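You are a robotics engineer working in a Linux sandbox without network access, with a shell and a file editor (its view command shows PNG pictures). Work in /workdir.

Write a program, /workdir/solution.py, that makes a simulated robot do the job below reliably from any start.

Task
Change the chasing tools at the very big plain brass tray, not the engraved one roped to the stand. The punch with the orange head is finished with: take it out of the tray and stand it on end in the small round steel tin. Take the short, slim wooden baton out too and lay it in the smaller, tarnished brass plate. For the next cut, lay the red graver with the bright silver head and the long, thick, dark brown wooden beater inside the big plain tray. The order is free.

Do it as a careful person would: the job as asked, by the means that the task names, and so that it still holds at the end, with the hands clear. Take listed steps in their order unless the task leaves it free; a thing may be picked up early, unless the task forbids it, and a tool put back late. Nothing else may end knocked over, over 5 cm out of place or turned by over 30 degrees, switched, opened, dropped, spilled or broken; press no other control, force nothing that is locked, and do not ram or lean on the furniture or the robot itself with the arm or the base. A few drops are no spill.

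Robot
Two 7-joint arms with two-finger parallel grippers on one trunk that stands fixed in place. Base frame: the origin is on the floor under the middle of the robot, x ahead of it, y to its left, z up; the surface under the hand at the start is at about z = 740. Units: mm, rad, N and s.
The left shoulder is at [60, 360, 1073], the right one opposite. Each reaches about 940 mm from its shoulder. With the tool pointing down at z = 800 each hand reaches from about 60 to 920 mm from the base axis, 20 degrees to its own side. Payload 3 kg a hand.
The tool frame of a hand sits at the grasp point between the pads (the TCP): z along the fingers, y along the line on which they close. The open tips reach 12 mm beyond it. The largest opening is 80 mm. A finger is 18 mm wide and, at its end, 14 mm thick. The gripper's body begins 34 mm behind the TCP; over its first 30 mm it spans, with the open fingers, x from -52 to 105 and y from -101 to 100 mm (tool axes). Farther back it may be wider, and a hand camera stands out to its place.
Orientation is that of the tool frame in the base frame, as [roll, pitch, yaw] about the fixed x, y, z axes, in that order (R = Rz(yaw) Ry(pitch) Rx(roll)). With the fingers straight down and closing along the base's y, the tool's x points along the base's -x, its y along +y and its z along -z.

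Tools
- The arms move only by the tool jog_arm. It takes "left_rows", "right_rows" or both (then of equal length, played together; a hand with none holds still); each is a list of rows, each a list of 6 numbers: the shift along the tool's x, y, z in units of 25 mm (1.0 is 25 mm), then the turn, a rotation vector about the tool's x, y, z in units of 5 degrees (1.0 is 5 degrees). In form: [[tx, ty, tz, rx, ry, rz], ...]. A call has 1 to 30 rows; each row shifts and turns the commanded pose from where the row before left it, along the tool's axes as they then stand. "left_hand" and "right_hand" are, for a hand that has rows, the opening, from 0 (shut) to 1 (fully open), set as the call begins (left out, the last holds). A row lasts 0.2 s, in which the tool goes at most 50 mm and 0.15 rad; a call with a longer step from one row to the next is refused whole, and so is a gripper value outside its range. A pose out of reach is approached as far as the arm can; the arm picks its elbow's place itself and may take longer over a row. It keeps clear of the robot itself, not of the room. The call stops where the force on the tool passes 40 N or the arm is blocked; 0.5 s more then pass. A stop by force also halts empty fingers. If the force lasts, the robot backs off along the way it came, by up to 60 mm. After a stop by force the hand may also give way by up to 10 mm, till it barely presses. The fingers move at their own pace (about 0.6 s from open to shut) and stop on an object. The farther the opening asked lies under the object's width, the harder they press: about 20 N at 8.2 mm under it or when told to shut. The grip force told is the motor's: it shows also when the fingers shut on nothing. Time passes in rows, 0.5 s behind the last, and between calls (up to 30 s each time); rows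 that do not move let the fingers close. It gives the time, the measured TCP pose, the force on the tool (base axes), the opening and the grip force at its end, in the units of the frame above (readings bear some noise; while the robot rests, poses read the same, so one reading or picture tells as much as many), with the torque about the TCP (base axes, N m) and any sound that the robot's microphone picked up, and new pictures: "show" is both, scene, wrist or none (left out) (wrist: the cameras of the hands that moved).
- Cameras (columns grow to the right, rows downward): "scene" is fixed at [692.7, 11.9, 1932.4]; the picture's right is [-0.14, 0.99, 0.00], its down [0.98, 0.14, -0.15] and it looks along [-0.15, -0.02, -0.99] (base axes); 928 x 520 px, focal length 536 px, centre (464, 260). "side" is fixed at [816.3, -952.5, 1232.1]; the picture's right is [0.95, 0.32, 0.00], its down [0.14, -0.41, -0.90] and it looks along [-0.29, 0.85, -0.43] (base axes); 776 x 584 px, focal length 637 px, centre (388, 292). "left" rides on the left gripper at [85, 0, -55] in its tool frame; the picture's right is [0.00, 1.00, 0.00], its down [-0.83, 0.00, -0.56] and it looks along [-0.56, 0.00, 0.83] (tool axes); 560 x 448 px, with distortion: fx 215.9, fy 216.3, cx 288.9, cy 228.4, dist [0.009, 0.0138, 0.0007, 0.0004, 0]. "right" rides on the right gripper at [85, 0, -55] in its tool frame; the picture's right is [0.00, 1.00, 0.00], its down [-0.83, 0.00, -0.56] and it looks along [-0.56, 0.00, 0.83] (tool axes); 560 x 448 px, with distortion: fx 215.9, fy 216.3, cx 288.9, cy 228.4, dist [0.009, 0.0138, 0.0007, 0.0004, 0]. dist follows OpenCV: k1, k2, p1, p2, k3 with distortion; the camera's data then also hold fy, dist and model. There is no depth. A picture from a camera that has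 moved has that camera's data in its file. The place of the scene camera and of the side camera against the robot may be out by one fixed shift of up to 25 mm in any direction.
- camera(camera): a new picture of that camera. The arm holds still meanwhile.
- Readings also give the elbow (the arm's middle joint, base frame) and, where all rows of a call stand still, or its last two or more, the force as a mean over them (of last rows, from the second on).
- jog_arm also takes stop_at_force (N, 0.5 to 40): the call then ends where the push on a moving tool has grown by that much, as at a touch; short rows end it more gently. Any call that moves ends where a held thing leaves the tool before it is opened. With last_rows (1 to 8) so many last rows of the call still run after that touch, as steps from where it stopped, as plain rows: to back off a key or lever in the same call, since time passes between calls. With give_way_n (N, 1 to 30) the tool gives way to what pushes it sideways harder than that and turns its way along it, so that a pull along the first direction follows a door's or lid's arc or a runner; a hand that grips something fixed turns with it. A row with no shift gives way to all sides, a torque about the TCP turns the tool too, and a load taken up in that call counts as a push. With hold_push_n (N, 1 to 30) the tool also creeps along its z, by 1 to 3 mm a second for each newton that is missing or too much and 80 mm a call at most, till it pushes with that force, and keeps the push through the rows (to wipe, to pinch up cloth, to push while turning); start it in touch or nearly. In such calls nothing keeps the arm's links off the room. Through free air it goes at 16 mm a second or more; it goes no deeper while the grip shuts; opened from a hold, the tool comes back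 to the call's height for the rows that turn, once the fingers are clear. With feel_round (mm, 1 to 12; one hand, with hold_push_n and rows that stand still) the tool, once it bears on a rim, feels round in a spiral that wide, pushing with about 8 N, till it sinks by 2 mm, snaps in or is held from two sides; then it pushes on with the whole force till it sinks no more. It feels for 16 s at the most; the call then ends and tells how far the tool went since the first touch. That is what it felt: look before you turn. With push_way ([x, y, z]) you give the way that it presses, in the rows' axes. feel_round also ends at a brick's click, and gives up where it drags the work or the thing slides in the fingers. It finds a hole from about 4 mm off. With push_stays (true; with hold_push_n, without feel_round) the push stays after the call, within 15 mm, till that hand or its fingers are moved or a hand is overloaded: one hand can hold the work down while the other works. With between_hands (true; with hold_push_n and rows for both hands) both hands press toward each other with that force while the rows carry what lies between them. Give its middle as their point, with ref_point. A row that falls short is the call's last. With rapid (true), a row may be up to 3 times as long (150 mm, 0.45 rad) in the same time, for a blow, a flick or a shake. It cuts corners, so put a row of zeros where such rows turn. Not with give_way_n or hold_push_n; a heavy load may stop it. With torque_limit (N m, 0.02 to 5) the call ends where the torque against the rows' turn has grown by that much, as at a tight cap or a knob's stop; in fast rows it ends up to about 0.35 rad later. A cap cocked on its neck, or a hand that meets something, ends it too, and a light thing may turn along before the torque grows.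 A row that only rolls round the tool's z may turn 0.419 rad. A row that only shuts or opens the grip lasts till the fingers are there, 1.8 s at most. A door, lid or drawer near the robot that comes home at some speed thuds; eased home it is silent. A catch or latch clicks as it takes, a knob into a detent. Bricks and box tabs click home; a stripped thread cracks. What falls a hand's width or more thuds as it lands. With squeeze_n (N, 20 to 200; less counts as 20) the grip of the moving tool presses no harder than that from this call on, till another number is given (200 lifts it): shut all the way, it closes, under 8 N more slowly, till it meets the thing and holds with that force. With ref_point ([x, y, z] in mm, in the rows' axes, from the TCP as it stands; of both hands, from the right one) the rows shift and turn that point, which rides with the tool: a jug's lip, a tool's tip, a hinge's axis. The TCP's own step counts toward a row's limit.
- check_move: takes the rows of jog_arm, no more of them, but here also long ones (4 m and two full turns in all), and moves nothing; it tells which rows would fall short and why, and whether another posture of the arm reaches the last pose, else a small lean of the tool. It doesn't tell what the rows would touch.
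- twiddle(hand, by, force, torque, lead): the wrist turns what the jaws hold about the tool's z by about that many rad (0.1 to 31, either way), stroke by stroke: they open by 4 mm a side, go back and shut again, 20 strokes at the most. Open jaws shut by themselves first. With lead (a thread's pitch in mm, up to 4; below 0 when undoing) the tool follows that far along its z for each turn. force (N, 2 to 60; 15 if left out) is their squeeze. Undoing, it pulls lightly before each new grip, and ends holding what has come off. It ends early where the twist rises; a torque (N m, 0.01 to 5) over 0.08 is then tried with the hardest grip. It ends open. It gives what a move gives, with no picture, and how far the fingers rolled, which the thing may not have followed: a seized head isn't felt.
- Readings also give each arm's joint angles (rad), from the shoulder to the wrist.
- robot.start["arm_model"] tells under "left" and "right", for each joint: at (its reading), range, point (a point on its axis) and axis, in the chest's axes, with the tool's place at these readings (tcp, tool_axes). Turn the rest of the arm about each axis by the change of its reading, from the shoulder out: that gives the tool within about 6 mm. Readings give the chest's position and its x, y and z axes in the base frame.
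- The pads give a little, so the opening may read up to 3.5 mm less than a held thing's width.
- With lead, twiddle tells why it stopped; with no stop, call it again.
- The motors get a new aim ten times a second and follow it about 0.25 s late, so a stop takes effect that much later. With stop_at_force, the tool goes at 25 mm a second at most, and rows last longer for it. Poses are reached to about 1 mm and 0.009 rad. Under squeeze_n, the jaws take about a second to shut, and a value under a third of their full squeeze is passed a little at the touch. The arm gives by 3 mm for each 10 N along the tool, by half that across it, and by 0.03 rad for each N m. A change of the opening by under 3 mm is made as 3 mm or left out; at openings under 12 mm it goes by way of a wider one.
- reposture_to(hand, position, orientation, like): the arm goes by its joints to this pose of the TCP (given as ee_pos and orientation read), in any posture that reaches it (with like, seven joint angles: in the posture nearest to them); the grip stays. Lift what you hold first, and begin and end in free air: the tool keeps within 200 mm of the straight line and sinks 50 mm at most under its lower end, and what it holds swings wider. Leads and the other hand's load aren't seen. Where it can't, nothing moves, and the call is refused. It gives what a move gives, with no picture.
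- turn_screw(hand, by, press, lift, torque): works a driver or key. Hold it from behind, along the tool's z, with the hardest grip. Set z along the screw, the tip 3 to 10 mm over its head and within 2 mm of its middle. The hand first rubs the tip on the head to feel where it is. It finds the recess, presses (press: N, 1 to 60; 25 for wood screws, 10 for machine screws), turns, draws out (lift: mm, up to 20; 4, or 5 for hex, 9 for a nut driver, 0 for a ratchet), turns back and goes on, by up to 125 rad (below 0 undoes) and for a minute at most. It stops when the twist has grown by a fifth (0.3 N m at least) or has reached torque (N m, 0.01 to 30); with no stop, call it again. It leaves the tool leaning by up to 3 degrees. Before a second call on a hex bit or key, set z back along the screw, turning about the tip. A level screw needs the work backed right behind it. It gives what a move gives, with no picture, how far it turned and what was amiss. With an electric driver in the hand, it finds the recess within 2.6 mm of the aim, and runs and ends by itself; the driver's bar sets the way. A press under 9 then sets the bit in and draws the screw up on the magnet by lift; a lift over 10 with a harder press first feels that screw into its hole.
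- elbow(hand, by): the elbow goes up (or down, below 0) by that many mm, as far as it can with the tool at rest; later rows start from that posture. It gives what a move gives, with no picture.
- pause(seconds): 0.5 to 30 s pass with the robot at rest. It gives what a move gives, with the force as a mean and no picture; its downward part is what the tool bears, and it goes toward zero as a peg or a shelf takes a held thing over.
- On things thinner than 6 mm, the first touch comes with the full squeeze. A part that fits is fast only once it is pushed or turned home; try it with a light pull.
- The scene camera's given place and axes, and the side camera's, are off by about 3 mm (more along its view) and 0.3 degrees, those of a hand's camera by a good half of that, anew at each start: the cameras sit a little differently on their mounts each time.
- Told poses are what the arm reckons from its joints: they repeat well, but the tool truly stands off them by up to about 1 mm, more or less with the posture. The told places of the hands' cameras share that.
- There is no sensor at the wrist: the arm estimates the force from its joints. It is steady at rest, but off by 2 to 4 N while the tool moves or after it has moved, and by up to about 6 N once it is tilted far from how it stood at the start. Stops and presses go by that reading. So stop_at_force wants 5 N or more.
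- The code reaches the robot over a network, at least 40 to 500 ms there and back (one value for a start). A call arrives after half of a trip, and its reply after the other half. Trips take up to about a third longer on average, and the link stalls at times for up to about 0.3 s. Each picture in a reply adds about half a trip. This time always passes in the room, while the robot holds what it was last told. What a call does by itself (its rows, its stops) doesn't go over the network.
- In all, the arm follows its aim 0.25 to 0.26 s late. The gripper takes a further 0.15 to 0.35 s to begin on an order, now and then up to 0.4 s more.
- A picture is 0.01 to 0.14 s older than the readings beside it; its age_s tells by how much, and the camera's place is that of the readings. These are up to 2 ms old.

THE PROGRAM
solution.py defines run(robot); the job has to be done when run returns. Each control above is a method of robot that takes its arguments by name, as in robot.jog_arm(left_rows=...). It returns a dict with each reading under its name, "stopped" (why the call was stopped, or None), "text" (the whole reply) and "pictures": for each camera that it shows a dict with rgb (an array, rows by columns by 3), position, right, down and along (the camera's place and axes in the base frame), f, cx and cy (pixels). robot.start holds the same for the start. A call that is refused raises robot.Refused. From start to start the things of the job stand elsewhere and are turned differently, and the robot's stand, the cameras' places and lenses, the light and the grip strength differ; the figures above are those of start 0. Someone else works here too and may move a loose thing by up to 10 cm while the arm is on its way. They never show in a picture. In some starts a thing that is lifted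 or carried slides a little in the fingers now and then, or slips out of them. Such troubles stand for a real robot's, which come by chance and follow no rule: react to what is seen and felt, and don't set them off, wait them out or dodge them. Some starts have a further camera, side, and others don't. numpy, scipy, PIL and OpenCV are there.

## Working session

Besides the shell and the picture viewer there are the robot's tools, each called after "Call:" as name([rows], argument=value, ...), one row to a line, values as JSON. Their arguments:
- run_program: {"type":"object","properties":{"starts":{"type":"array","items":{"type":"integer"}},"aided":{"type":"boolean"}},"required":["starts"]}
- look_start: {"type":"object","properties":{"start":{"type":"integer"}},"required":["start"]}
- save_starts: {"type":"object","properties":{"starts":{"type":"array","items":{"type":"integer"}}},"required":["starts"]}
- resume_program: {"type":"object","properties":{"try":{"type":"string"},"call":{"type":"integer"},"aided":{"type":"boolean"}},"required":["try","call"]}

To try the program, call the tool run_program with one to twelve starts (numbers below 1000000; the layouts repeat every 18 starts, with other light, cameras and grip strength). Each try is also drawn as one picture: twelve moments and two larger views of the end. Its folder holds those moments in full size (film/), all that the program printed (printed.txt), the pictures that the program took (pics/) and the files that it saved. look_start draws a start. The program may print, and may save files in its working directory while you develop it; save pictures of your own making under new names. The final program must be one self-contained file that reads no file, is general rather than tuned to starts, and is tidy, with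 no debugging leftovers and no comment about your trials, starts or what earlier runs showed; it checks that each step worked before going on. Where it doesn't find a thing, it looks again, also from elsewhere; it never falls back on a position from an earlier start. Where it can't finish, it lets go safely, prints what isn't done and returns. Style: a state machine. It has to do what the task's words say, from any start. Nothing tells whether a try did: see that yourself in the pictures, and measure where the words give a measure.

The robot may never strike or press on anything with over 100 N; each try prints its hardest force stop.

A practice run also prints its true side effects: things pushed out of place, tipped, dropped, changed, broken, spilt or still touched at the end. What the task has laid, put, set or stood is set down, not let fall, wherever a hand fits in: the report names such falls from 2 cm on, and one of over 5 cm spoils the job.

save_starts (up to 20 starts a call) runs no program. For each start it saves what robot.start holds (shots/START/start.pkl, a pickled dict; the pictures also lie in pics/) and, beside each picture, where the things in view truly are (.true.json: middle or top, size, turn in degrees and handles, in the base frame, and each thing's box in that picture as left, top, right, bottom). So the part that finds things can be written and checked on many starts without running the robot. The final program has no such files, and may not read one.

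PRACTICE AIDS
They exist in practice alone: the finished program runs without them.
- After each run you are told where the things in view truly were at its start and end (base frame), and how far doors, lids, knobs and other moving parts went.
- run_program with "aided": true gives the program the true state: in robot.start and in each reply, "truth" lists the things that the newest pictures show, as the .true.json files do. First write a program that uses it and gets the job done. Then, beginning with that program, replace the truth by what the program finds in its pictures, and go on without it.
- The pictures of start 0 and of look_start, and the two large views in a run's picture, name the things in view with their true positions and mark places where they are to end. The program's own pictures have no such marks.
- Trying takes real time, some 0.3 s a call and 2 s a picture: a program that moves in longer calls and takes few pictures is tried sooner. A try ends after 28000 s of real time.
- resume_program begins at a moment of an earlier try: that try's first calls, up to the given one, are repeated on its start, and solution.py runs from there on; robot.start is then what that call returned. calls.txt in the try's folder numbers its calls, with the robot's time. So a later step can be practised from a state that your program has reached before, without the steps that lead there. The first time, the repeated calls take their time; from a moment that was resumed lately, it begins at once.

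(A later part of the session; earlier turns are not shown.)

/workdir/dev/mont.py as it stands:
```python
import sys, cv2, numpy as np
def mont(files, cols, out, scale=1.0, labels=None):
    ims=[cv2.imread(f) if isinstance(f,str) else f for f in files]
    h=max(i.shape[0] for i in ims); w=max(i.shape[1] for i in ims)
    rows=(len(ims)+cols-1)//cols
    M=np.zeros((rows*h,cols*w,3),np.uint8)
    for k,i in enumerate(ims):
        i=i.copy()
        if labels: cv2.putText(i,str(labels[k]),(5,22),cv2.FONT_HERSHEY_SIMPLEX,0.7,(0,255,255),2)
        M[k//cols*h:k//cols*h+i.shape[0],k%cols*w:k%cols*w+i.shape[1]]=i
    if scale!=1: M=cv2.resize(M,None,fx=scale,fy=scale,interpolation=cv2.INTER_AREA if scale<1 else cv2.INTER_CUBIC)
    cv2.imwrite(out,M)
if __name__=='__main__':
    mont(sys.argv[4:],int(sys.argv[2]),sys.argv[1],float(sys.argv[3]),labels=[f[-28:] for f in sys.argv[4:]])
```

View /workdir/v/m.png

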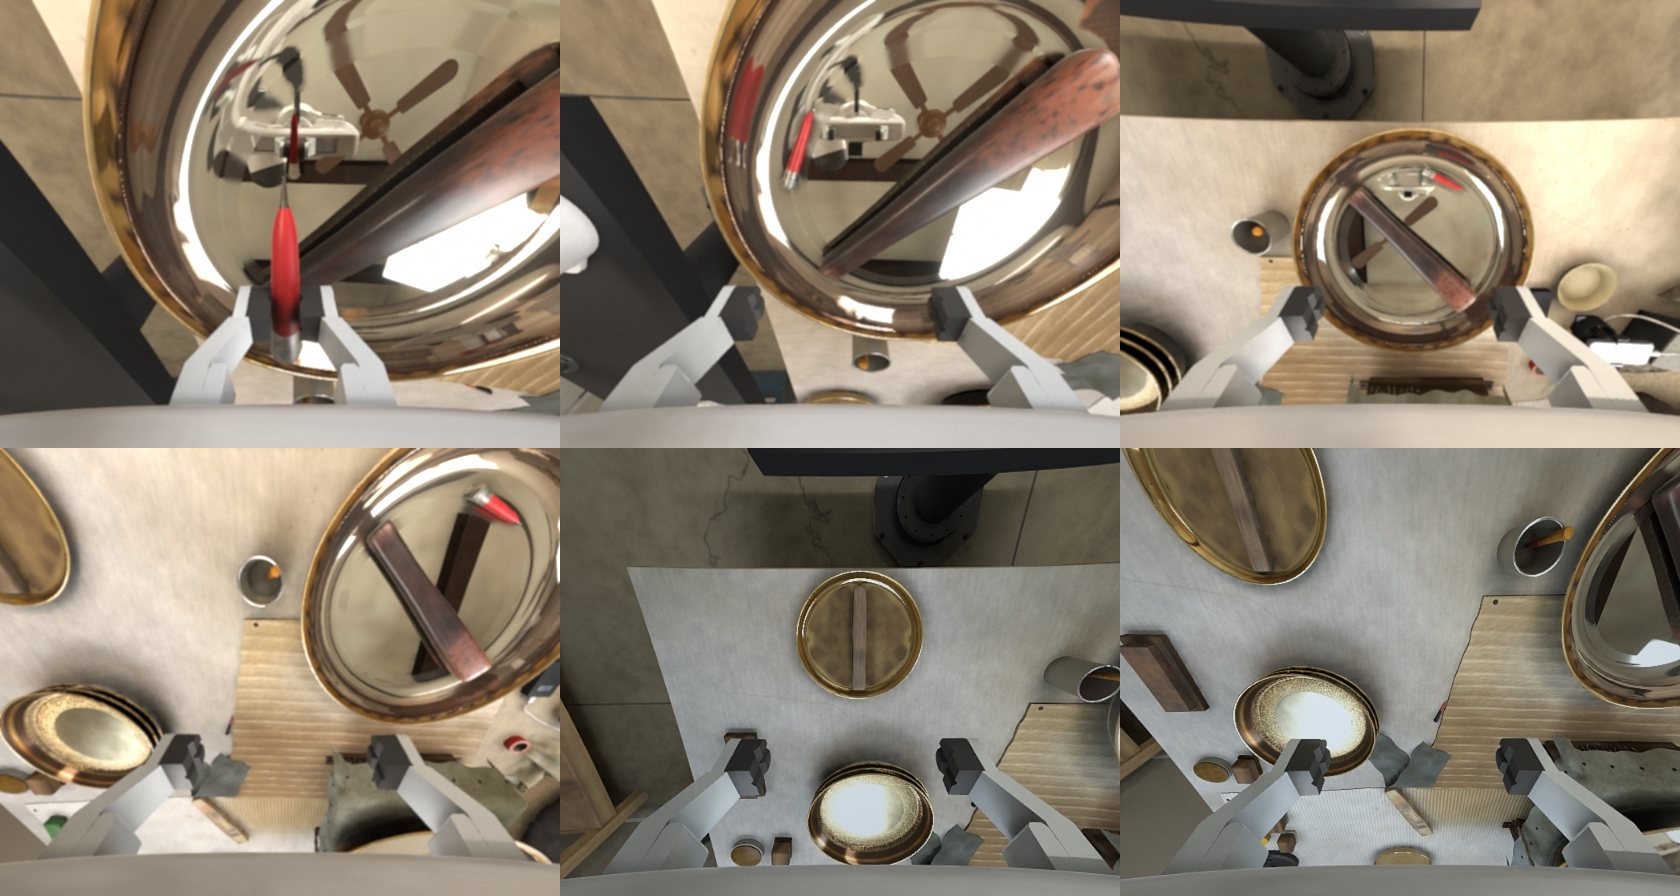

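Call:
run_program(starts=[720005,810012,900016,135002,225009,315013])

```text
start 720005: the program ran to its end; ended at 284 s after 123 calls; force stops 0; side effects: none; picture: runs/029_start720005/film.png
truly, at the start (base frame, mm): orange-headed punch middle [438.0, 340.0, 751.0], turned -90.0 degrees; punch tin middle [516.0, -30.0, 775.0], turned 2.0 degrees; short wooden baton middle [510.0, 230.0, 760.0], turned 0.0 degrees; tarnished brass plate middle [424.0, -404.0, 751.0], turned 5.0 degrees; red graver middle [380.0, -29.0, 745.0], turned 0.0 degrees; big blank tray middle [514.0, 340.0, 775.0], turned -90.0 degrees; dark wooden beater middle [776.0, 61.0, 766.0], turned 35.0 degrees; black footed tray middle [796.0, -345.0, 799.0], turned 0.0 degrees; black footed tray middle [797.0, -342.0, 782.0], turned -45.0 degrees; black-headed punch middle [802.0, -56.0, 744.0], turned 70.0 degrees; black footed tray middle [798.0, -340.0, 765.0], turned -90.0 degrees
truly, at the end (base frame, mm): orange-headed punch middle [508.0, -17.0, 785.0], turned -155.0 degrees; punch tin middle [516.0, -30.0, 775.0], turned 2.0 degrees; short wooden baton middle [419.0, -408.0, 758.0], turned -2.0 degrees; tarnished brass plate middle [424.0, -404.0, 751.0], turned 5.0 degrees; red graver middle [447.0, 478.0, 752.0], turned -67.0 degrees; big blank tray middle [514.0, 340.0, 775.0], turned -90.0 degrees; dark wooden beater middle [528.0, 331.0, 771.0], turned 44.0 degrees
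truly, parts that move: phone clamp jaw slides from 0 (shut) to 18 (open) mm: -0.1 at the start, -0.1 to -0.1 on the way, -0.1 at the end

start 810012: the program ran to its end; ended at 315 s after 128 calls; force stops 0; side effects: none; picture: runs/029_start810012/film.png
truly, at the start (base frame, mm): orange-headed punch middle [488.0, 240.0, 751.0], turned -90.0 degrees; punch tin middle [514.0, -115.0, 775.0], turned -14.0 degrees; short wooden baton middle [560.0, 130.0, 760.0], turned 0.0 degrees; tarnished brass plate middle [476.0, -351.0, 751.0], turned -16.0 degrees; red graver middle [430.0, -129.0, 745.0], turned 0.0 degrees; big blank tray middle [564.0, 240.0, 775.0], turned -90.0 degrees; dark wooden beater middle [826.0, -39.0, 766.0], turned 35.0 degrees; black-headed punch middle [852.0, -155.0, 744.0], turned 70.0 degrees
truly, at the end (base frame, mm): orange-headed punch middle [511.0, -98.0, 786.0], turned -159.0 degrees; punch tin middle [514.0, -115.0, 775.0], turned -14.0 degrees; short wooden baton middle [478.0, -352.0, 758.0], turned -1.0 degrees; tarnished brass plate middle [476.0, -351.0, 751.0], turned -16.0 degrees; red graver middle [631.0, 224.0, 757.0], turned -80.0 degrees; big blank tray middle [564.0, 240.0, 775.0], turned -90.0 degrees; dark wooden beater middle [569.0, 244.0, 771.0], turned 34.0 degrees

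start 900016: the program ran to its end; ended at 285 s after 120 calls; force stops 0; side effects: none; picture: runs/029_start900016/film.png
truly, at the start (base frame, mm): orange-headed punch middle [488.0, 290.0, 751.0], turned -90.0 degrees; punch tin middle [509.0, -118.0, 775.0], turned 16.0 degrees; short wooden baton middle [560.0, 180.0, 760.0], turned 0.0 degrees; tarnished brass plate middle [458.0, -342.0, 751.0], turned -162.0 degrees; red graver middle [430.0, -79.0, 745.0], turned 0.0 degrees; big blank tray middle [564.0, 290.0, 775.0], turned -90.0 degrees; dark wooden beater middle [826.0, 11.0, 766.0], turned 35.0 degrees
truly, at the end (base frame, mm): orange-headed punch middle [502.0, -102.0, 785.0], turned -163.0 degrees; punch tin middle [509.0, -118.0, 775.0], turned 16.0 degrees; short wooden baton middle [457.0, -346.0, 758.0], turned 0.0 degrees; tarnished brass plate middle [458.0, -342.0, 751.0], turned -162.0 degrees; red graver middle [471.0, 346.0, 751.0], turned 56.0 degrees; big blank tray middle [564.0, 290.0, 775.0], turned -90.0 degrees; dark wooden beater middle [563.0, 289.0, 770.0], turned 35.0 degrees
truly, parts that move: phone clamp jaw slides from 0 (shut) to 18 (open) mm: -0.1 at the start, -0.1 to -0.1 on the way, -0.1 at the end

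start 135002: the program ran to its end; ended at 297 s after 120 calls; force stops 0; side effects: none; picture: runs/029_start135002/film.png
truly, at the start (base frame, mm): orange-headed punch middle [438.0, 290.0, 751.0], turned -90.0 degrees; punch tin middle [459.0, -63.0, 775.0], turned -166.0 degrees; short wooden baton middle [510.0, 180.0, 760.0], turned 0.0 degrees; tarnished brass plate middle [426.0, -322.0, 751.0], turned 17.0 degrees; red graver middle [380.0, -79.0, 745.0], turned 0.0 degrees; big blank tray middle [514.0, 290.0, 775.0], turned -90.0 degrees; dark wooden beater middle [776.0, 11.0, 766.0], turned 35.0 degrees; black footed tray middle [796.0, -395.0, 799.0], turned 0.0 degrees; black-headed punch middle [802.0, -106.0, 744.0], turned 70.0 degrees; black footed tray middle [797.0, -392.0, 782.0], turned -45.0 degrees; black footed tray middle [798.0, -390.0, 765.0], turned -90.0 degrees
truly, at the end (base frame, mm): orange-headed punch middle [452.0, -48.0, 785.0], turned -151.0 degrees; punch tin middle [459.0, -63.0, 775.0], turned -166.0 degrees; short wooden baton middle [425.0, -324.0, 758.0], turned 0.0 degrees; tarnished brass plate middle [426.0, -322.0, 751.0], turned 17.0 degrees; red graver middle [560.0, 203.0, 756.0], turned -76.0 degrees; big blank tray middle [514.0, 290.0, 775.0], turned -90.0 degrees; dark wooden beater middle [518.0, 296.0, 771.0], turned 34.0 degrees

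start 225009: the program ran to its end; ended at 283 s after 123 calls; force stops 0; side effects: none; picture: runs/029_start225009/film.png
truly, at the start (base frame, mm): orange-headed punch middle [488.0, 340.0, 751.0], turned -90.0 degrees; punch tin middle [548.0, -9.0, 775.0], turned 69.0 degrees; short wooden baton middle [560.0, 230.0, 760.0], turned 0.0 degrees; tarnished brass plate middle [478.0, -411.0, 751.0], turned 95.0 degrees; red graver middle [430.0, -29.0, 745.0], turned 0.0 degrees; big blank tray middle [564.0, 340.0, 775.0], turned -90.0 degrees; dark wooden beater middle [826.0, 61.0, 766.0], turned 35.0 degrees; black footed tray middle [846.0, -344.0, 799.0], turned 0.0 degrees; black footed tray middle [847.0, -342.0, 782.0], turned -45.0 degrees; black footed tray middle [848.0, -340.0, 765.0], turned -90.0 degrees; black-headed punch middle [852.0, -55.0, 744.0], turned 70.0 degrees
truly, at the end (base frame, mm): orange-headed punch middle [541.0, 4.0, 785.0], turned -148.0 degrees; punch tin middle [548.0, -9.0, 775.0], turned 69.0 degrees; short wooden baton middle [483.0, -412.0, 758.0], turned 0.0 degrees; tarnished brass plate middle [478.0, -411.0, 751.0], turned 95.0 degrees; red graver middle [506.0, 428.0, 752.0], turned -31.0 degrees; big blank tray middle [564.0, 340.0, 775.0], turned -90.0 degrees; dark wooden beater middle [564.0, 342.0, 770.0], turned 35.0 degrees
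truly, parts that move: phone clamp jaw slides from 0 (shut) to 18 (open) mm: -0.1 at the start, -0.1 to -0.1 on the way, -0.1 at the end

start 315013: the program ran to its end; ended at 264 s after 122 calls; force stops 0; side effects: none; picture: runs/029_start315013/film.png
truly, at the start (base frame, mm): orange-headed punch middle [488.0, 290.0, 751.0], turned -90.0 degrees; punch tin middle [507.0, -179.0, 775.0], turned -120.0 degrees; short wooden baton middle [560.0, 180.0, 760.0], turned 0.0 degrees; tarnished brass plate middle [450.0, -461.0, 751.0], turned 62.0 degrees; red graver middle [430.0, -79.0, 745.0], turned 0.0 degrees; big blank tray middle [564.0, 290.0, 775.0], turned -90.0 degrees; dark wooden beater middle [826.0, 11.0, 766.0], turned 35.0 degrees; power bank middle [711.0, 586.0, 749.0], turned -180.0 degrees; black-headed punch middle [852.0, -106.0, 744.0], turned 70.0 degrees; power bank plug middle [761.0, 586.0, 749.0], turned -178.0 degrees; black footed tray middle [846.0, -395.0, 799.0], turned 0.0 degrees
truly, at the end (base frame, mm): orange-headed punch middle [506.0, -162.0, 785.0], turned -174.0 degrees; punch tin middle [507.0, -179.0, 775.0], turned -120.0 degrees; short wooden baton middle [450.0, -462.0, 758.0], turned -1.0 degrees; tarnished brass plate middle [450.0, -461.0, 751.0], turned 62.0 degrees; red graver middle [531.0, 237.0, 753.0], turned 128.0 degrees; big blank tray middle [564.0, 290.0, 775.0], turned -90.0 degrees; dark wooden beater middle [565.0, 293.0, 770.0], turned 34.0 degrees
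```

```bash
cd /workdir && for d in runs/028_* runs/029_*; do echo "== $d: $(cat $d/printed.txt | tr '\n' '|')"; done; python3 - <<'E'
from PIL import Image, ImageDraw
import glob
ds=sorted(glob.glob('runs/028_*')+glob.glob('runs/029_*'))
W=Image.new('RGB',(600*3,300*4))
for k,d in enumerate(ds):
    i=Image.open(sorted(glob.glob(d+'/film/*.png'))[-1]).convert('RGB')
    s=i.size[0]/928
    c=i.crop((int(170*s),int(120*s),int(770*s),int(420*s))).resize((600,300))
    ImageDraw.Draw(c).text((4,4),d[5:],fill=(255,255,0))
    W.paste(c,((k%3)*600,(k//3)*300))
W.save('v/m.png')
E
```

```text
== runs/028_start180003: 
== runs/028_start360010: 
== runs/028_start450001: 
== runs/028_start540008: 
== runs/028_start630017: 
== runs/028_start90014: 
== runs/029_start135002: 
== runs/029_start225009: 
== runs/029_start315013: 
== runs/029_start720005: 
== runs/029_start810012: 
== runs/029_start900016: 
```

View /workdir/v/m.png

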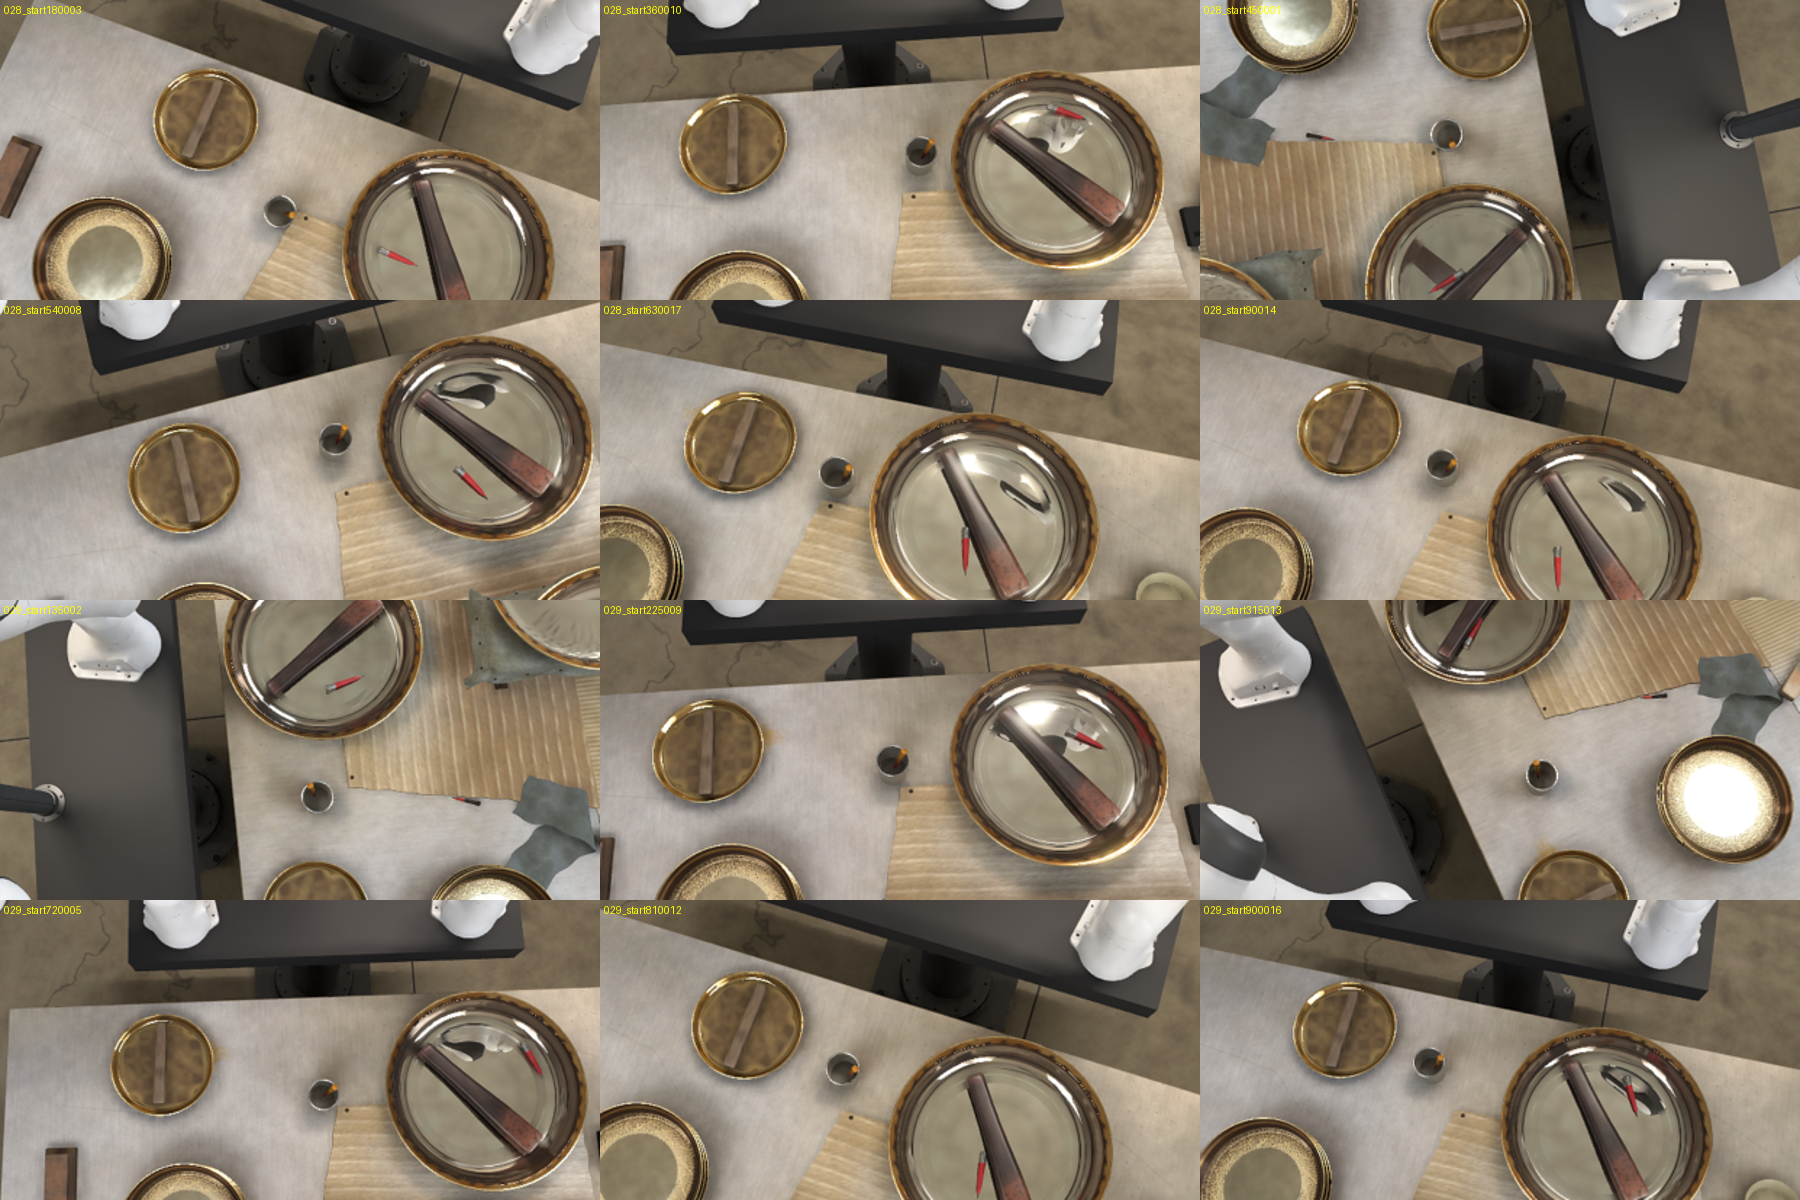

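Call:
run_program(starts=[405000,495004,585006,675007,765011,855015,48211,592837,173966,307529,641078,918443])

```text
start 405000: the program ran to its end; ended at 302 s after 121 calls; force stops 0; side effects: none; picture: runs/030_start405000/film.png
truly, at the start (base frame, mm): orange-headed punch middle [488.0, 240.0, 751.0], turned -90.0 degrees; punch tin middle [528.0, -122.0, 775.0], turned 108.0 degrees; short wooden baton middle [560.0, 130.0, 760.0], turned 0.0 degrees; tarnished brass plate middle [462.0, -370.0, 751.0], turned 159.0 degrees; red graver middle [430.0, -129.0, 745.0], turned 0.0 degrees; big blank tray middle [564.0, 240.0, 775.0], turned -90.0 degrees; dark wooden beater middle [826.0, -39.0, 766.0], turned 35.0 degrees; black-headed punch middle [852.0, -156.0, 744.0], turned 70.0 degrees; black footed tray middle [846.0, -445.0, 799.0], turned 0.0 degrees; black footed tray middle [847.0, -442.0, 782.0], turned -45.0 degrees; power bank middle [711.0, 536.0, 749.0], turned -180.0 degrees
truly, at the end (base frame, mm): orange-headed punch middle [524.0, -107.0, 785.0], turned -160.0 degrees; punch tin middle [528.0, -122.0, 775.0], turned 108.0 degrees; short wooden baton middle [463.0, -374.0, 758.0], turned 1.0 degrees; tarnished brass plate middle [462.0, -370.0, 751.0], turned 159.0 degrees; red graver middle [515.0, 334.0, 753.0], turned -46.0 degrees; big blank tray middle [564.0, 240.0, 775.0], turned -90.0 degrees; dark wooden beater middle [569.0, 242.0, 771.0], turned 35.0 degrees
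truly, parts that move: phone clamp jaw slides from 0 (shut) to 18 (open) mm: -0.1 at the start, -0.1 to -0.1 on the way, -0.1 at the end

start 495004: the program ran to its end; ended at 259 s after 121 calls; force stops 0; side effects: none; picture: runs/030_start495004/film.png
truly, at the start (base frame, mm): orange-headed punch middle [488.0, 290.0, 751.0], turned -90.0 degrees; punch tin middle [515.0, -24.0, 775.0], turned 139.0 degrees; short wooden baton middle [560.0, 180.0, 760.0], turned 0.0 degrees; tarnished brass plate middle [454.0, -331.0, 751.0], turned -178.0 degrees; red graver middle [430.0, -79.0, 745.0], turned 0.0 degrees; big blank tray middle [564.0, 290.0, 775.0], turned -90.0 degrees; dark wooden beater middle [826.0, 11.0, 766.0], turned 35.0 degrees
truly, at the end (base frame, mm): orange-headed punch middle [506.0, -9.0, 786.0], turned -150.0 degrees; punch tin middle [515.0, -24.0, 775.0], turned 139.0 degrees; short wooden baton middle [456.0, -336.0, 758.0], turned 0.0 degrees; tarnished brass plate middle [454.0, -331.0, 751.0], turned -178.0 degrees; red graver middle [637.0, 278.0, 757.0], turned -80.0 degrees; big blank tray middle [564.0, 290.0, 775.0], turned -90.0 degrees; dark wooden beater middle [566.0, 292.0, 770.0], turned 35.0 degrees

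start 585006: the program ran to its end; ended at 290 s after 141 calls; force stops 0; side effects: none; picture: runs/030_start585006/film.png
truly, at the start (base frame, mm): orange-headed punch middle [438.0, 240.0, 751.0], turned -90.0 degrees; punch tin middle [482.0, -115.0, 775.0], turned -15.0 degrees; short wooden baton middle [510.0, 130.0, 760.0], turned 0.0 degrees; tarnished brass plate middle [438.0, -391.0, 751.0], turned -170.0 degrees; red graver middle [380.0, -129.0, 745.0], turned 0.0 degrees; big blank tray middle [514.0, 240.0, 775.0], turned -90.0 degrees; dark wooden beater middle [776.0, -39.0, 766.0], turned 35.0 degrees; black footed tray middle [796.0, -445.0, 799.0], turned 0.0 degrees; black footed tray middle [797.0, -442.0, 782.0], turned -45.0 degrees; black-headed punch middle [802.0, -156.0, 744.0], turned 70.0 degrees; black footed tray middle [798.0, -440.0, 765.0], turned -90.0 degrees; power bank middle [661.0, 536.0, 749.0], turned -180.0 degrees
truly, at the end (base frame, mm): orange-headed punch middle [475.0, -98.0, 786.0], turned -164.0 degrees; punch tin middle [482.0, -115.0, 775.0], turned -15.0 degrees; short wooden baton middle [440.0, -389.0, 758.0], turned 2.0 degrees; tarnished brass plate middle [438.0, -391.0, 751.0], turned -170.0 degrees; red graver middle [457.0, 328.0, 752.0], turned -33.0 degrees; big blank tray middle [514.0, 240.0, 775.0], turned -90.0 degrees; dark wooden beater middle [519.0, 243.0, 771.0], turned 35.0 degrees

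start 675007: the program ran to its end; ended at 301 s after 122 calls; force stops 0; side effects: none; picture: runs/030_start675007/film.png
truly, at the start (base frame, mm): orange-headed punch middle [488.0, 340.0, 751.0], turned -90.0 degrees; punch tin middle [518.0, 39.0, 775.0], turned -175.0 degrees; short wooden baton middle [560.0, 230.0, 760.0], turned 0.0 degrees; tarnished brass plate middle [489.0, -267.0, 751.0], turned 172.0 degrees; red graver middle [430.0, -29.0, 745.0], turned 0.0 degrees; big blank tray middle [564.0, 340.0, 775.0], turned -90.0 degrees; dark wooden beater middle [826.0, 61.0, 766.0], turned 35.0 degrees
truly, at the end (base frame, mm): orange-headed punch middle [510.0, 51.0, 785.0], turned -149.0 degrees; punch tin middle [518.0, 39.0, 775.0], turned -175.0 degrees; short wooden baton middle [493.0, -268.0, 758.0], turned 1.0 degrees; tarnished brass plate middle [489.0, -267.0, 751.0], turned 172.0 degrees; red graver middle [472.0, 390.0, 751.0], turned 0.0 degrees; big blank tray middle [564.0, 340.0, 775.0], turned -90.0 degrees; dark wooden beater middle [569.0, 346.0, 771.0], turned 45.0 degrees

start 765011: the program ran to its end; ended at 265 s after 122 calls; force stops 0; side effects: none; picture: runs/030_start765011/film.png
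truly, at the start (base frame, mm): orange-headed punch middle [488.0, 290.0, 751.0], turned -90.0 degrees; punch tin middle [521.0, -48.0, 775.0], turned 78.0 degrees; short wooden baton middle [560.0, 180.0, 760.0], turned 0.0 degrees; tarnished brass plate middle [472.0, -382.0, 751.0], turned -82.0 degrees; red graver middle [430.0, -79.0, 745.0], turned 0.0 degrees; big blank tray middle [564.0, 290.0, 775.0], turned -90.0 degrees; dark wooden beater middle [826.0, 11.0, 766.0], turned 35.0 degrees; black footed tray middle [846.0, -395.0, 799.0], turned 0.0 degrees; black footed tray middle [847.0, -392.0, 782.0], turned -45.0 degrees; black footed tray middle [848.0, -390.0, 765.0], turned -90.0 degrees; black-headed punch middle [852.0, -106.0, 744.0], turned 70.0 degrees; power bank middle [711.0, 586.0, 749.0], turned -180.0 degrees; power bank plug middle [761.0, 586.0, 749.0], turned -178.0 degrees
truly, at the end (base frame, mm): orange-headed punch middle [516.0, -32.0, 785.0], turned -154.0 degrees; punch tin middle [521.0, -48.0, 775.0], turned 78.0 degrees; short wooden baton middle [473.0, -387.0, 758.0], turned -1.0 degrees; tarnished brass plate middle [472.0, -382.0, 751.0], turned -82.0 degrees; red graver middle [623.0, 278.0, 757.0], turned -55.0 degrees; big blank tray middle [564.0, 290.0, 775.0], turned -90.0 degrees; dark wooden beater middle [562.0, 287.0, 770.0], turned 35.0 degrees

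start 855015: the program ran to its end; ended at 320 s after 122 calls; force stops 0; side effects: none; picture: runs/030_start855015/film.png
truly, at the start (base frame, mm): orange-headed punch middle [488.0, 340.0, 751.0], turned -90.0 degrees; punch tin middle [539.0, 16.0, 775.0], turned 84.0 degrees; short wooden baton middle [560.0, 230.0, 760.0], turned 0.0 degrees; tarnished brass plate middle [424.0, -268.0, 751.0], turned 77.0 degrees; red graver middle [430.0, -29.0, 745.0], turned 0.0 degrees; big blank tray middle [564.0, 340.0, 775.0], turned -90.0 degrees; dark wooden beater middle [826.0, 61.0, 766.0], turned 35.0 degrees
truly, at the end (base frame, mm): orange-headed punch middle [538.0, 13.0, 778.0], turned -152.0 degrees; punch tin middle [539.0, 16.0, 775.0], turned 84.0 degrees; short wooden baton middle [419.0, -271.0, 758.0], turned -1.0 degrees; tarnished brass plate middle [424.0, -268.0, 751.0], turned 77.0 degrees; red graver middle [469.0, 393.0, 751.0], turned -15.0 degrees; big blank tray middle [564.0, 340.0, 775.0], turned -90.0 degrees; dark wooden beater middle [563.0, 345.0, 771.0], turned 44.0 degrees

start 48211: the program ran to its end; ended at 263 s after 122 calls; force stops 0; side effects: none; picture: runs/030_start48211/film.png
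truly, at the start (base frame, mm): orange-headed punch middle [488.0, 340.0, 751.0], turned -90.0 degrees; punch tin middle [518.0, 39.0, 775.0], turned -175.0 degrees; short wooden baton middle [560.0, 230.0, 760.0], turned 0.0 degrees; tarnished brass plate middle [489.0, -267.0, 751.0], turned 172.0 degrees; red graver middle [430.0, -29.0, 745.0], turned 0.0 degrees; big blank tray middle [564.0, 340.0, 775.0], turned -90.0 degrees; dark wooden beater middle [826.0, 61.0, 766.0], turned 35.0 degrees
truly, at the end (base frame, mm): orange-headed punch middle [509.0, 52.0, 785.0], turned -148.0 degrees; punch tin middle [518.0, 39.0, 775.0], turned -175.0 degrees; short wooden baton middle [485.0, -268.0, 758.0], turned 0.0 degrees; tarnished brass plate middle [489.0, -267.0, 751.0], turned 172.0 degrees; red graver middle [511.0, 428.0, 753.0], turned 0.0 degrees; big blank tray middle [564.0, 340.0, 775.0], turned -90.0 degrees; dark wooden beater middle [569.0, 346.0, 771.0], turned 35.0 degrees
truly, parts that move: phone clamp jaw slides from 0 (shut) to 18 (open) mm: -0.1 at the start, -0.1 to -0.1 on the way, -0.1 at the end

start 592837: the program ran to its end; ended at 288 s after 122 calls; force stops 0; side effects: none; picture: runs/030_start592837/film.png
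truly, at the start (base frame, mm): orange-headed punch middle [488.0, 340.0, 751.0], turned -90.0 degrees; punch tin middle [518.0, 39.0, 775.0], turned -175.0 degrees; short wooden baton middle [560.0, 230.0, 760.0], turned 0.0 degrees; tarnished brass plate middle [489.0, -267.0, 751.0], turned 172.0 degrees; red graver middle [430.0, -29.0, 745.0], turned 0.0 degrees; big blank tray middle [564.0, 340.0, 775.0], turned -90.0 degrees; dark wooden beater middle [826.0, 61.0, 766.0], turned 35.0 degrees
truly, at the end (base frame, mm): orange-headed punch middle [509.0, 53.0, 785.0], turned -149.0 degrees; punch tin middle [518.0, 39.0, 775.0], turned -175.0 degrees; short wooden baton middle [488.0, -268.0, 758.0], turned 1.0 degrees; tarnished brass plate middle [489.0, -267.0, 751.0], turned 172.0 degrees; red graver middle [473.0, 389.0, 751.0], turned -1.0 degrees; big blank tray middle [564.0, 340.0, 775.0], turned -90.0 degrees; dark wooden beater middle [566.0, 344.0, 771.0], turned 44.0 degrees

start 173966: the program ran to its end; ended at 302 s after 132 calls; force stops 0; side effects: none; picture: runs/030_start173966/film.png
truly, at the start (base frame, mm): orange-headed punch middle [538.0, 340.0, 751.0], turned -90.0 degrees; punch tin middle [552.0, -17.0, 775.0], turned 125.0 degrees; short wooden baton middle [610.0, 230.0, 760.0], turned 0.0 degrees; tarnished brass plate middle [507.0, -264.0, 751.0], turned -163.0 degrees; red graver middle [480.0, -29.0, 745.0], turned 0.0 degrees; big blank tray middle [614.0, 340.0, 775.0], turned -90.0 degrees; dark wooden beater middle [876.0, 61.0, 766.0], turned 35.0 degrees; black footed tray middle [896.0, -345.0, 799.0], turned 0.0 degrees; black footed tray middle [897.0, -342.0, 782.0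], turned -45.0 degrees; black footed tray middle [898.0, -340.0, 765.0], turned -90.0 degrees; black-headed punch middle [902.0, -56.0, 744.0], turned 70.0 degrees
truly, at the end (base frame, mm): orange-headed punch middle [549.0, 0.0, 785.0], turned -156.0 degrees; punch tin middle [552.0, -17.0, 775.0], turned 125.0 degrees; short wooden baton middle [510.0, -266.0, 758.0], turned 1.0 degrees; tarnished brass plate middle [507.0, -264.0, 751.0], turned -162.0 degrees; red graver middle [673.0, 330.0, 756.0], turned 50.0 degrees; big blank tray middle [614.0, 340.0, 775.0], turned -90.0 degrees; dark wooden beater middle [614.0, 343.0, 770.0], turned 35.0 degrees

start 307529: the program ran to its end; ended at 268 s after 128 calls; force stops 0; side effects: none; picture: runs/030_start307529/film.png
truly, at the start (base frame, mm): orange-headed punch middle [488.0, 240.0, 751.0], turned -90.0 degrees; punch tin middle [544.0, -68.0, 775.0], turned 154.0 degrees; short wooden baton middle [560.0, 130.0, 760.0], turned 0.0 degrees; tarnished brass plate middle [500.0, -300.0, 751.0], turned -90.0 degrees; red graver middle [430.0, -129.0, 745.0], turned 0.0 degrees; big blank tray middle [564.0, 240.0, 775.0], turned -90.0 degrees; dark wooden beater middle [826.0, -39.0, 766.0], turned 35.0 degrees; power bank middle [711.0, 536.0, 749.0], turned -180.0 degrees
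truly, at the end (base frame, mm): orange-headed punch middle [538.0, -53.0, 785.0], turned -158.0 degrees; punch tin middle [544.0, -68.0, 775.0], turned 154.0 degrees; short wooden baton middle [502.0, -301.0, 758.0], turned -1.0 degrees; tarnished brass plate middle [500.0, -300.0, 751.0], turned -90.0 degrees; red graver middle [636.0, 222.0, 757.0], turned -79.0 degrees; big blank tray middle [564.0, 240.0, 775.0], turned -90.0 degrees; dark wooden beater middle [565.0, 241.0, 770.0], turned 34.0 degrees

start 641078: the program ran to its end; ended at 279 s after 120 calls; force stops 0; side effects: none; picture: runs/030_start641078/film.png
truly, at the start (base frame, mm): orange-headed punch middle [488.0, 290.0, 751.0], turned -90.0 degrees; punch tin middle [491.0, -20.0, 775.0], turned -81.0 degrees; short wooden baton middle [560.0, 180.0, 760.0], turned 0.0 degrees; tarnished brass plate middle [474.0, -351.0, 751.0], turned 99.0 degrees; red graver middle [430.0, -79.0, 745.0], turned 0.0 degrees; big blank tray middle [564.0, 290.0, 775.0], turned -90.0 degrees; dark wooden beater middle [826.0, 11.0, 766.0], turned 35.0 degrees; black footed tray middle [846.0, -394.0, 799.0], turned 0.0 degrees; black footed tray middle [847.0, -392.0, 782.0], turned -45.0 degrees; black-headed punch middle [852.0, -105.0, 744.0], turned 70.0 degrees; black footed tray middle [848.0, -390.0, 765.0], turned -90.0 degrees
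truly, at the end (base frame, mm): orange-headed punch middle [483.0, -8.0, 785.0], turned -159.0 degrees; punch tin middle [491.0, -20.0, 775.0], turned -81.0 degrees; short wooden baton middle [473.0, -351.0, 758.0], turned -1.0 degrees; tarnished brass plate middle [474.0, -351.0, 751.0], turned 99.0 degrees; red graver middle [649.0, 245.0, 757.0], turned -62.0 degrees; big blank tray middle [564.0, 290.0, 775.0], turned -90.0 degrees; dark wooden beater middle [563.0, 287.0, 770.0], turned 34.0 degrees

start 918443: the program ran to its end; ended at 268 s after 122 calls; force stops 0; side effects: none; picture: runs/030_start918443/film.png
truly, at the start (base frame, mm): orange-headed punch middle [488.0, 290.0, 751.0], turned -90.0 degrees; punch tin middle [521.0, -48.0, 775.0], turned 78.0 degrees; short wooden baton middle [560.0, 180.0, 760.0], turned 0.0 degrees; tarnished brass plate middle [472.0, -382.0, 751.0], turned -82.0 degrees; red graver middle [430.0, -79.0, 745.0], turned 0.0 degrees; big blank tray middle [564.0, 290.0, 775.0], turned -90.0 degrees; dark wooden beater middle [826.0, 11.0, 766.0], turned 35.0 degrees
truly, at the end (base frame, mm): orange-headed punch middle [516.0, -33.0, 785.0], turned -154.0 degrees; punch tin middle [521.0, -48.0, 775.0], turned 78.0 degrees; short wooden baton middle [472.0, -386.0, 758.0], turned -1.0 degrees; tarnished brass plate middle [472.0, -382.0, 751.0], turned -82.0 degrees; red graver middle [491.0, 418.0, 752.0], turned 108.0 degrees; big blank tray middle [564.0, 290.0, 775.0], turned -90.0 degrees; dark wooden beater middle [567.0, 291.0, 771.0], turned 34.0 degrees
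truly, parts that move: phone clamp jaw slides from 0 (shut) to 18 (open) mm: -0.1 at the start, -0.1 to -0.1 on the way, -0.1 at the end
```

```bash
cd /workdir && for d in runs/030_*; do echo "== $d: $(cat $d/printed.txt | tr '\n' '|')"; done; ls runs/030_start855015/pics/*.png | xargs -n1 basename | tr '\n' ' '; sed -n 30,75p runs/030_start855015/calls.txt | tr '\n' ';'; ls dev; cat dev/build.sh; cat dev/punchpics.py; cat dev/z_log.py 2>/dev/null | head -80
```

```text
== runs/030_start173966: 
== runs/030_start307529: 
== runs/030_start405000: 
== runs/030_start48211: 
== runs/030_start495004: 
== runs/030_start585006: 
== runs/030_start592837: 
== runs/030_start641078: 
== runs/030_start675007: 
== runs/030_start765011: 
== runs/030_start855015: 
== runs/030_start918443: 
000_left.png 000_right.png 000_scene.png 000_side.png 004_left.png 006_left.png 010_right.png 013_right.png 018_left.png 021_left.png 034_left.png 046_left.png 053_right.png 055_right.png 067_right.png 070_right.png 081_right.png 088_left.png 090_left.png 102_left.png 113_left.png 117_left.png 120_left.png 130_left.png 141_left.png 144_left.png 146_left.png 150_right.png 152_right.png 30 90.0 s jog_arm;31 92.5 s jog_arm;32 94.5 s jog_arm;33 96.3 s jog_arm;34 96.8 s camera;35 100.2 s jog_arm;36 104.4 s reposture_to;37 109.2 s reposture_to;38 111.3 s jog_arm;39 111.7 s camera;40 114.3 s jog_arm;41 114.8 s camera;42 117.4 s jog_arm;43 119.8 s jog_arm;44 123.4 s jog_arm;45 124.7 s jog_arm;46 127.3 s jog_arm;47 129.3 s jog_arm;48 131.5 s jog_arm;49 135.8 s jog_arm;50 136.3 s camera;51 139.6 s jog_arm;52 140.1 s camera;53 142.1 s jog_arm;54 147.7 s jog_arm;55 152.4 s jog_arm;56 153.8 s jog_arm;57 156.4 s jog_arm;58 158.3 s jog_arm;59 159.9 s jog_arm;60 162.7 s jog_arm;61 163.2 s camera;62 165.7 s jog_arm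;63 169.9 s reposture_to;64 173.7 s reposture_to;65 176.0 s jog_arm;66 176.5 s camera;67 179.1 s jog_arm;68 179.5 s camera;69 182.1 s jog_arm;70 185.7 s jog_arm;71 189.2 s jog_arm;72 190.6 s jog_arm;73 193.3 s jog_arm;74 195.3 s jog_arm;75 197.7 s jog_arm;aimpics.py
base.py
build.sh
c_truth.py
cal.py
data.py
e1.py
e2.py
e3.py
e4.py
e5.py
ed.py
gap.py
geo.py
hold.py
hold2.py
k2.py
kin.py
mont.py
moved.py
ov.py
p1.py
plantest.py
punchpics.py
reach.py
rect.py
ring.py
show.py
stat.py
summ.py
t1.py
t2.py
t3.py
t5.py
vis.py
x5.py
x6.py
z_log.py
z_move.py
z_slip.py
#!/bin/bash
cd /workdir
P="src/a_things.py src/b_arm.py src/c_vision.py src/d_plan.py src/e_job.py"
case $1 in
final) cat $P > solution.py;;
dev) cat $P dev/z_log.py $2 > solution.py;;
esac
python3 -m py_compile solution.py && wc -l solution.py
import sys
from vis import *
from mont import mont
ims=[];lab=[]
for run in sys.argv[1:]:
    L=next(logs(f'runs/{run}/log.pkl'))[1]
    I=[i for i,l in enumerate(L) if l['rod'] and 'punch' in l['rod'] and l['state'] in('AIM','CONFIRM')]
    for i in I[-2:]:
        im=pic(L[i])['rgb'][...,::-1]
        ims.append(np.ascontiguousarray(im[60:400,110:470])); lab.append(run[9:]+L[i]['state'])
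mont(ims,4,'v/m.png',0.9,lab)


# ---- development logging
import pickle, time
np.set_printoptions(precision=1, suppress=True, linewidth=170)
NAMES={'orange-headed punch':PUNCH,'punch tin':TIN,'short wooden baton':BATON,'tarnished brass plate':PLATE,'red graver':GRAVER,'big blank tray':TRAY,'dark wooden beater':BEATER}
TR=open('trace.txt','w',buffering=1)
LOG=[]; LAST={}; CUR=[None]; TRUE={}
def say(*a): print(*a,file=TR)
def _wrap(name):
    f=getattr(Job,name)
    def g(job):
        CUR[0]=name.upper(); t=max(a.reading['clock'] for a in job.arms.values()); extra=''
        if job.plan and name not in('survey','choose'): extra=f"{job.rod.name} {job.plan.grasp.hand} at {job.arm.pose.at} y{job.arm.pose.yaw:.0f} p{job.arm.pose.pitch:.0f} w{job.arm.opening}"
        if name=='grasp': g_=job.plan.grasp; extra+=f" s{g_.along} flip{g_.flip} p{g_.pitch} r{g_.roll} sk{g_.skew} stage {job.plan.stage is not None}"
        say(f"[{t:6.1f}] {name.upper()} {extra}")
        try: return f(job)
        except Exception as e: say('   !!',repr(e)); raise
    setattr(Job,name,g)
for _s in State:
    if _s is not State.END: _wrap(_s.name.lower())
_sink=Job.sink
def sink(job,*a,**k):
    r=_sink(job,*a,**k); say(f'      left {r:.1f} F {job.arm.reading[job.arm.hand+"_force"]} ff {job.arm.reading[job.arm.hand+"_finger_force"]}'); return r
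Job.sink=sink
def look(job,arm):
    r=job.robot.camera(camera=arm.hand); p=r['pictures'][arm.hand]; truth=r.get('truth') or []
    q=dict(p); q['png']=cv2.imencode('.png',q.pop('rgb')[...,::-1])[1].tobytes(); pose=arm.pose
    LOG.append(dict(pic=q,truth=truth,state=CUR[0],hand=arm.hand,pose=(pose.at,pose.yaw,pose.pitch,pose.roll),opening=arm.opening,rod=job.rod and job.rod.name,
        hold=job.hold and (job.hold.rod.name,job.hold.middle,job.hold.direction),grasp=job.plan and dict(vars(job.plan.grasp)),clock=arm.reading['clock'],
        bench={k.name:(v.at.copy(),v.yaw,v.on_end) for k,v in job.bench.items()}))
    pickle.dump(LOG,open('log.pkl','wb')); say(f'    look {len(LOG)-1}')
    for t in truth:
        if 'size' not in t or t['name']=='black footed tray': continue
        key=(tuple(t['centre']),t['yaw'],t['tilt'])
        if t['name'] in LAST and (np.abs(np.array(LAST[t['name']][0])-key[0]).max()>1.5): say('      moved',t['name'],LAST[t['name']],'->',key)
        LAST[t['name']]=key
        if t['name'] in NAMES: TRUE[NAMES[t['name']]]=t
    return View(p,job.casts[arm.hand],pose,arm.opening)
Job.look=look
_sightings=sightings
def sightings(thing,views,bench,near=None):
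    S=_sightings(thing,views,bench,near)
    if not S: say(f'      {thing.name}: nothing'); return S
    sc,sp=S[0].fit,S[0].spot; t=TRUE.get(thing); e=''
    if sp.on_end: say('      punch on end'); return S
    if t:
        y=t['yaw']+(90 if thing in (PUNCH,GRAVER) else 0); d=sp.at[:2]-t['centre'][:2]
        e=f" err {d}" if thing in VESSELS else f" err {np.array([d@heading(y)[:2],d@heading(y+90)[:2],wrap(2*(sp.yaw-y))/2 if thing is BATON else wrap(sp.yaw-y)])}"
    oth=S[1].fit if len(S)>1 else 0
    if oth>0.92: say('        other at',S[1].spot.at)
    say(f"      {thing.name.split()[-1]:6s} {'ok ' if sc>1 else 'LOW'} sc {sc:.2f} sh {len(views):.2f} oth {oth:.2f} at {sp.at} y{sp.yaw:.0f}{e}"+(f" slope {sp.slope*100}" if thing is TRAY and len(views)>1 else ''))
    return S
_inspect=inspect_punch
def inspect_punch(hold,view):
    pose=view.pose; r=_inspect(hold,view); t=TRUE.get(PUNCH)
    if r:
        d=pose.axes@r.direction
        say(f"      hold slide {(r.middle-hold.point(-37))@r.direction-37:.1f} lean {np.degrees(np.arccos(-d[2])):.1f} middle {pose.to_base(r.middle)}",t and (t['centre'],t['tilt']))
    else: say('      hold not seen')
    return r
```

```bash
cd /workdir && cp solution.py /workdir/dev/final_v1.py && python3 - <<'E'
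from PIL import Image, ImageDraw
import glob,json
W=Image.new('RGB',(560*3,448*2))
for r,d in enumerate(['runs/030_start855015','runs/030_start675007']):
    p=sorted(glob.glob(d+'/pics/*.png'))
    sel=p[14:17]
    for k,x in enumerate(sel):
        i=Image.open(x).convert('RGB'); ImageDraw.Draw(i).text((4,4),x[9:],fill=(255,255,0)); W.paste(i,(k*560,r*448))
W.save('v/m.png')
E
```

```text
(no output)
```

View /workdir/v/m.png

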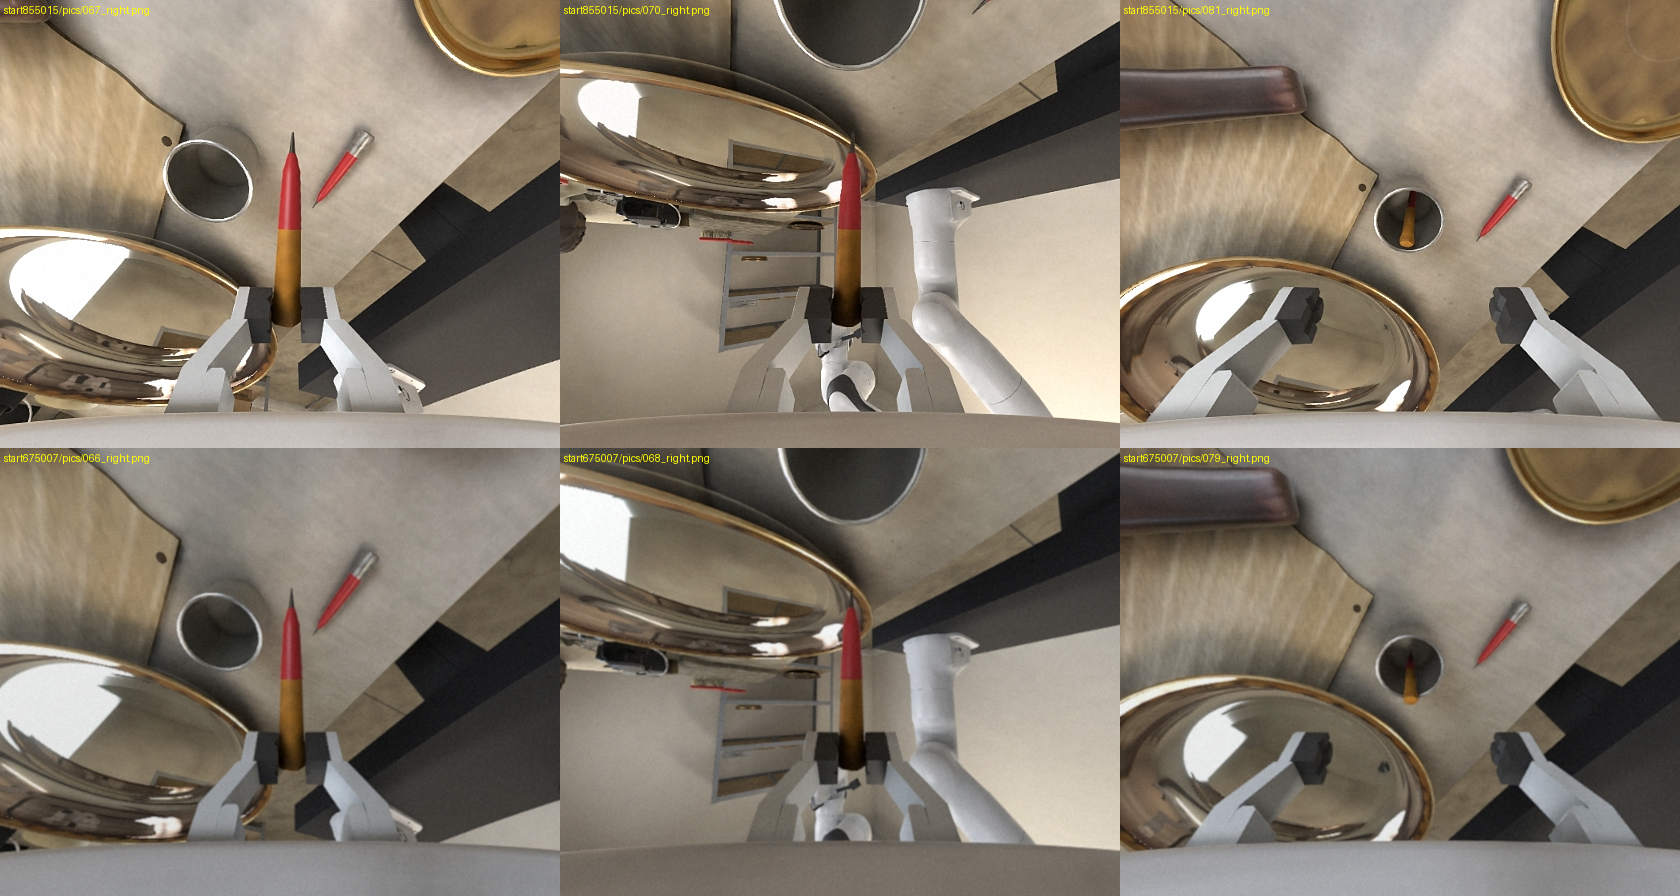

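```bash
cd /workdir && cat > dev/z_probe.py <<'E'


def run(robot):
    np.set_printoptions(precision=1, suppress=True, linewidth=170)
    s=robot.start
    print({k:s[k] for k in ('clock','right_ee_pos','right_orientation','right_force','right_grip_width','stopped') if k in s})
    r=robot.camera(camera='scene'); r2=robot.camera(camera='right')
    for rr in (r,r2):
        for t in rr.get('truth') or []:
            if 'punch' in t['name'] and 'black' not in t['name']: print(t)
E
cat src/a_things.py src/b_arm.py src/c_vision.py src/d_plan.py src/e_job.py dev/z_probe.py > solution.py
```

```text
(no output)
```

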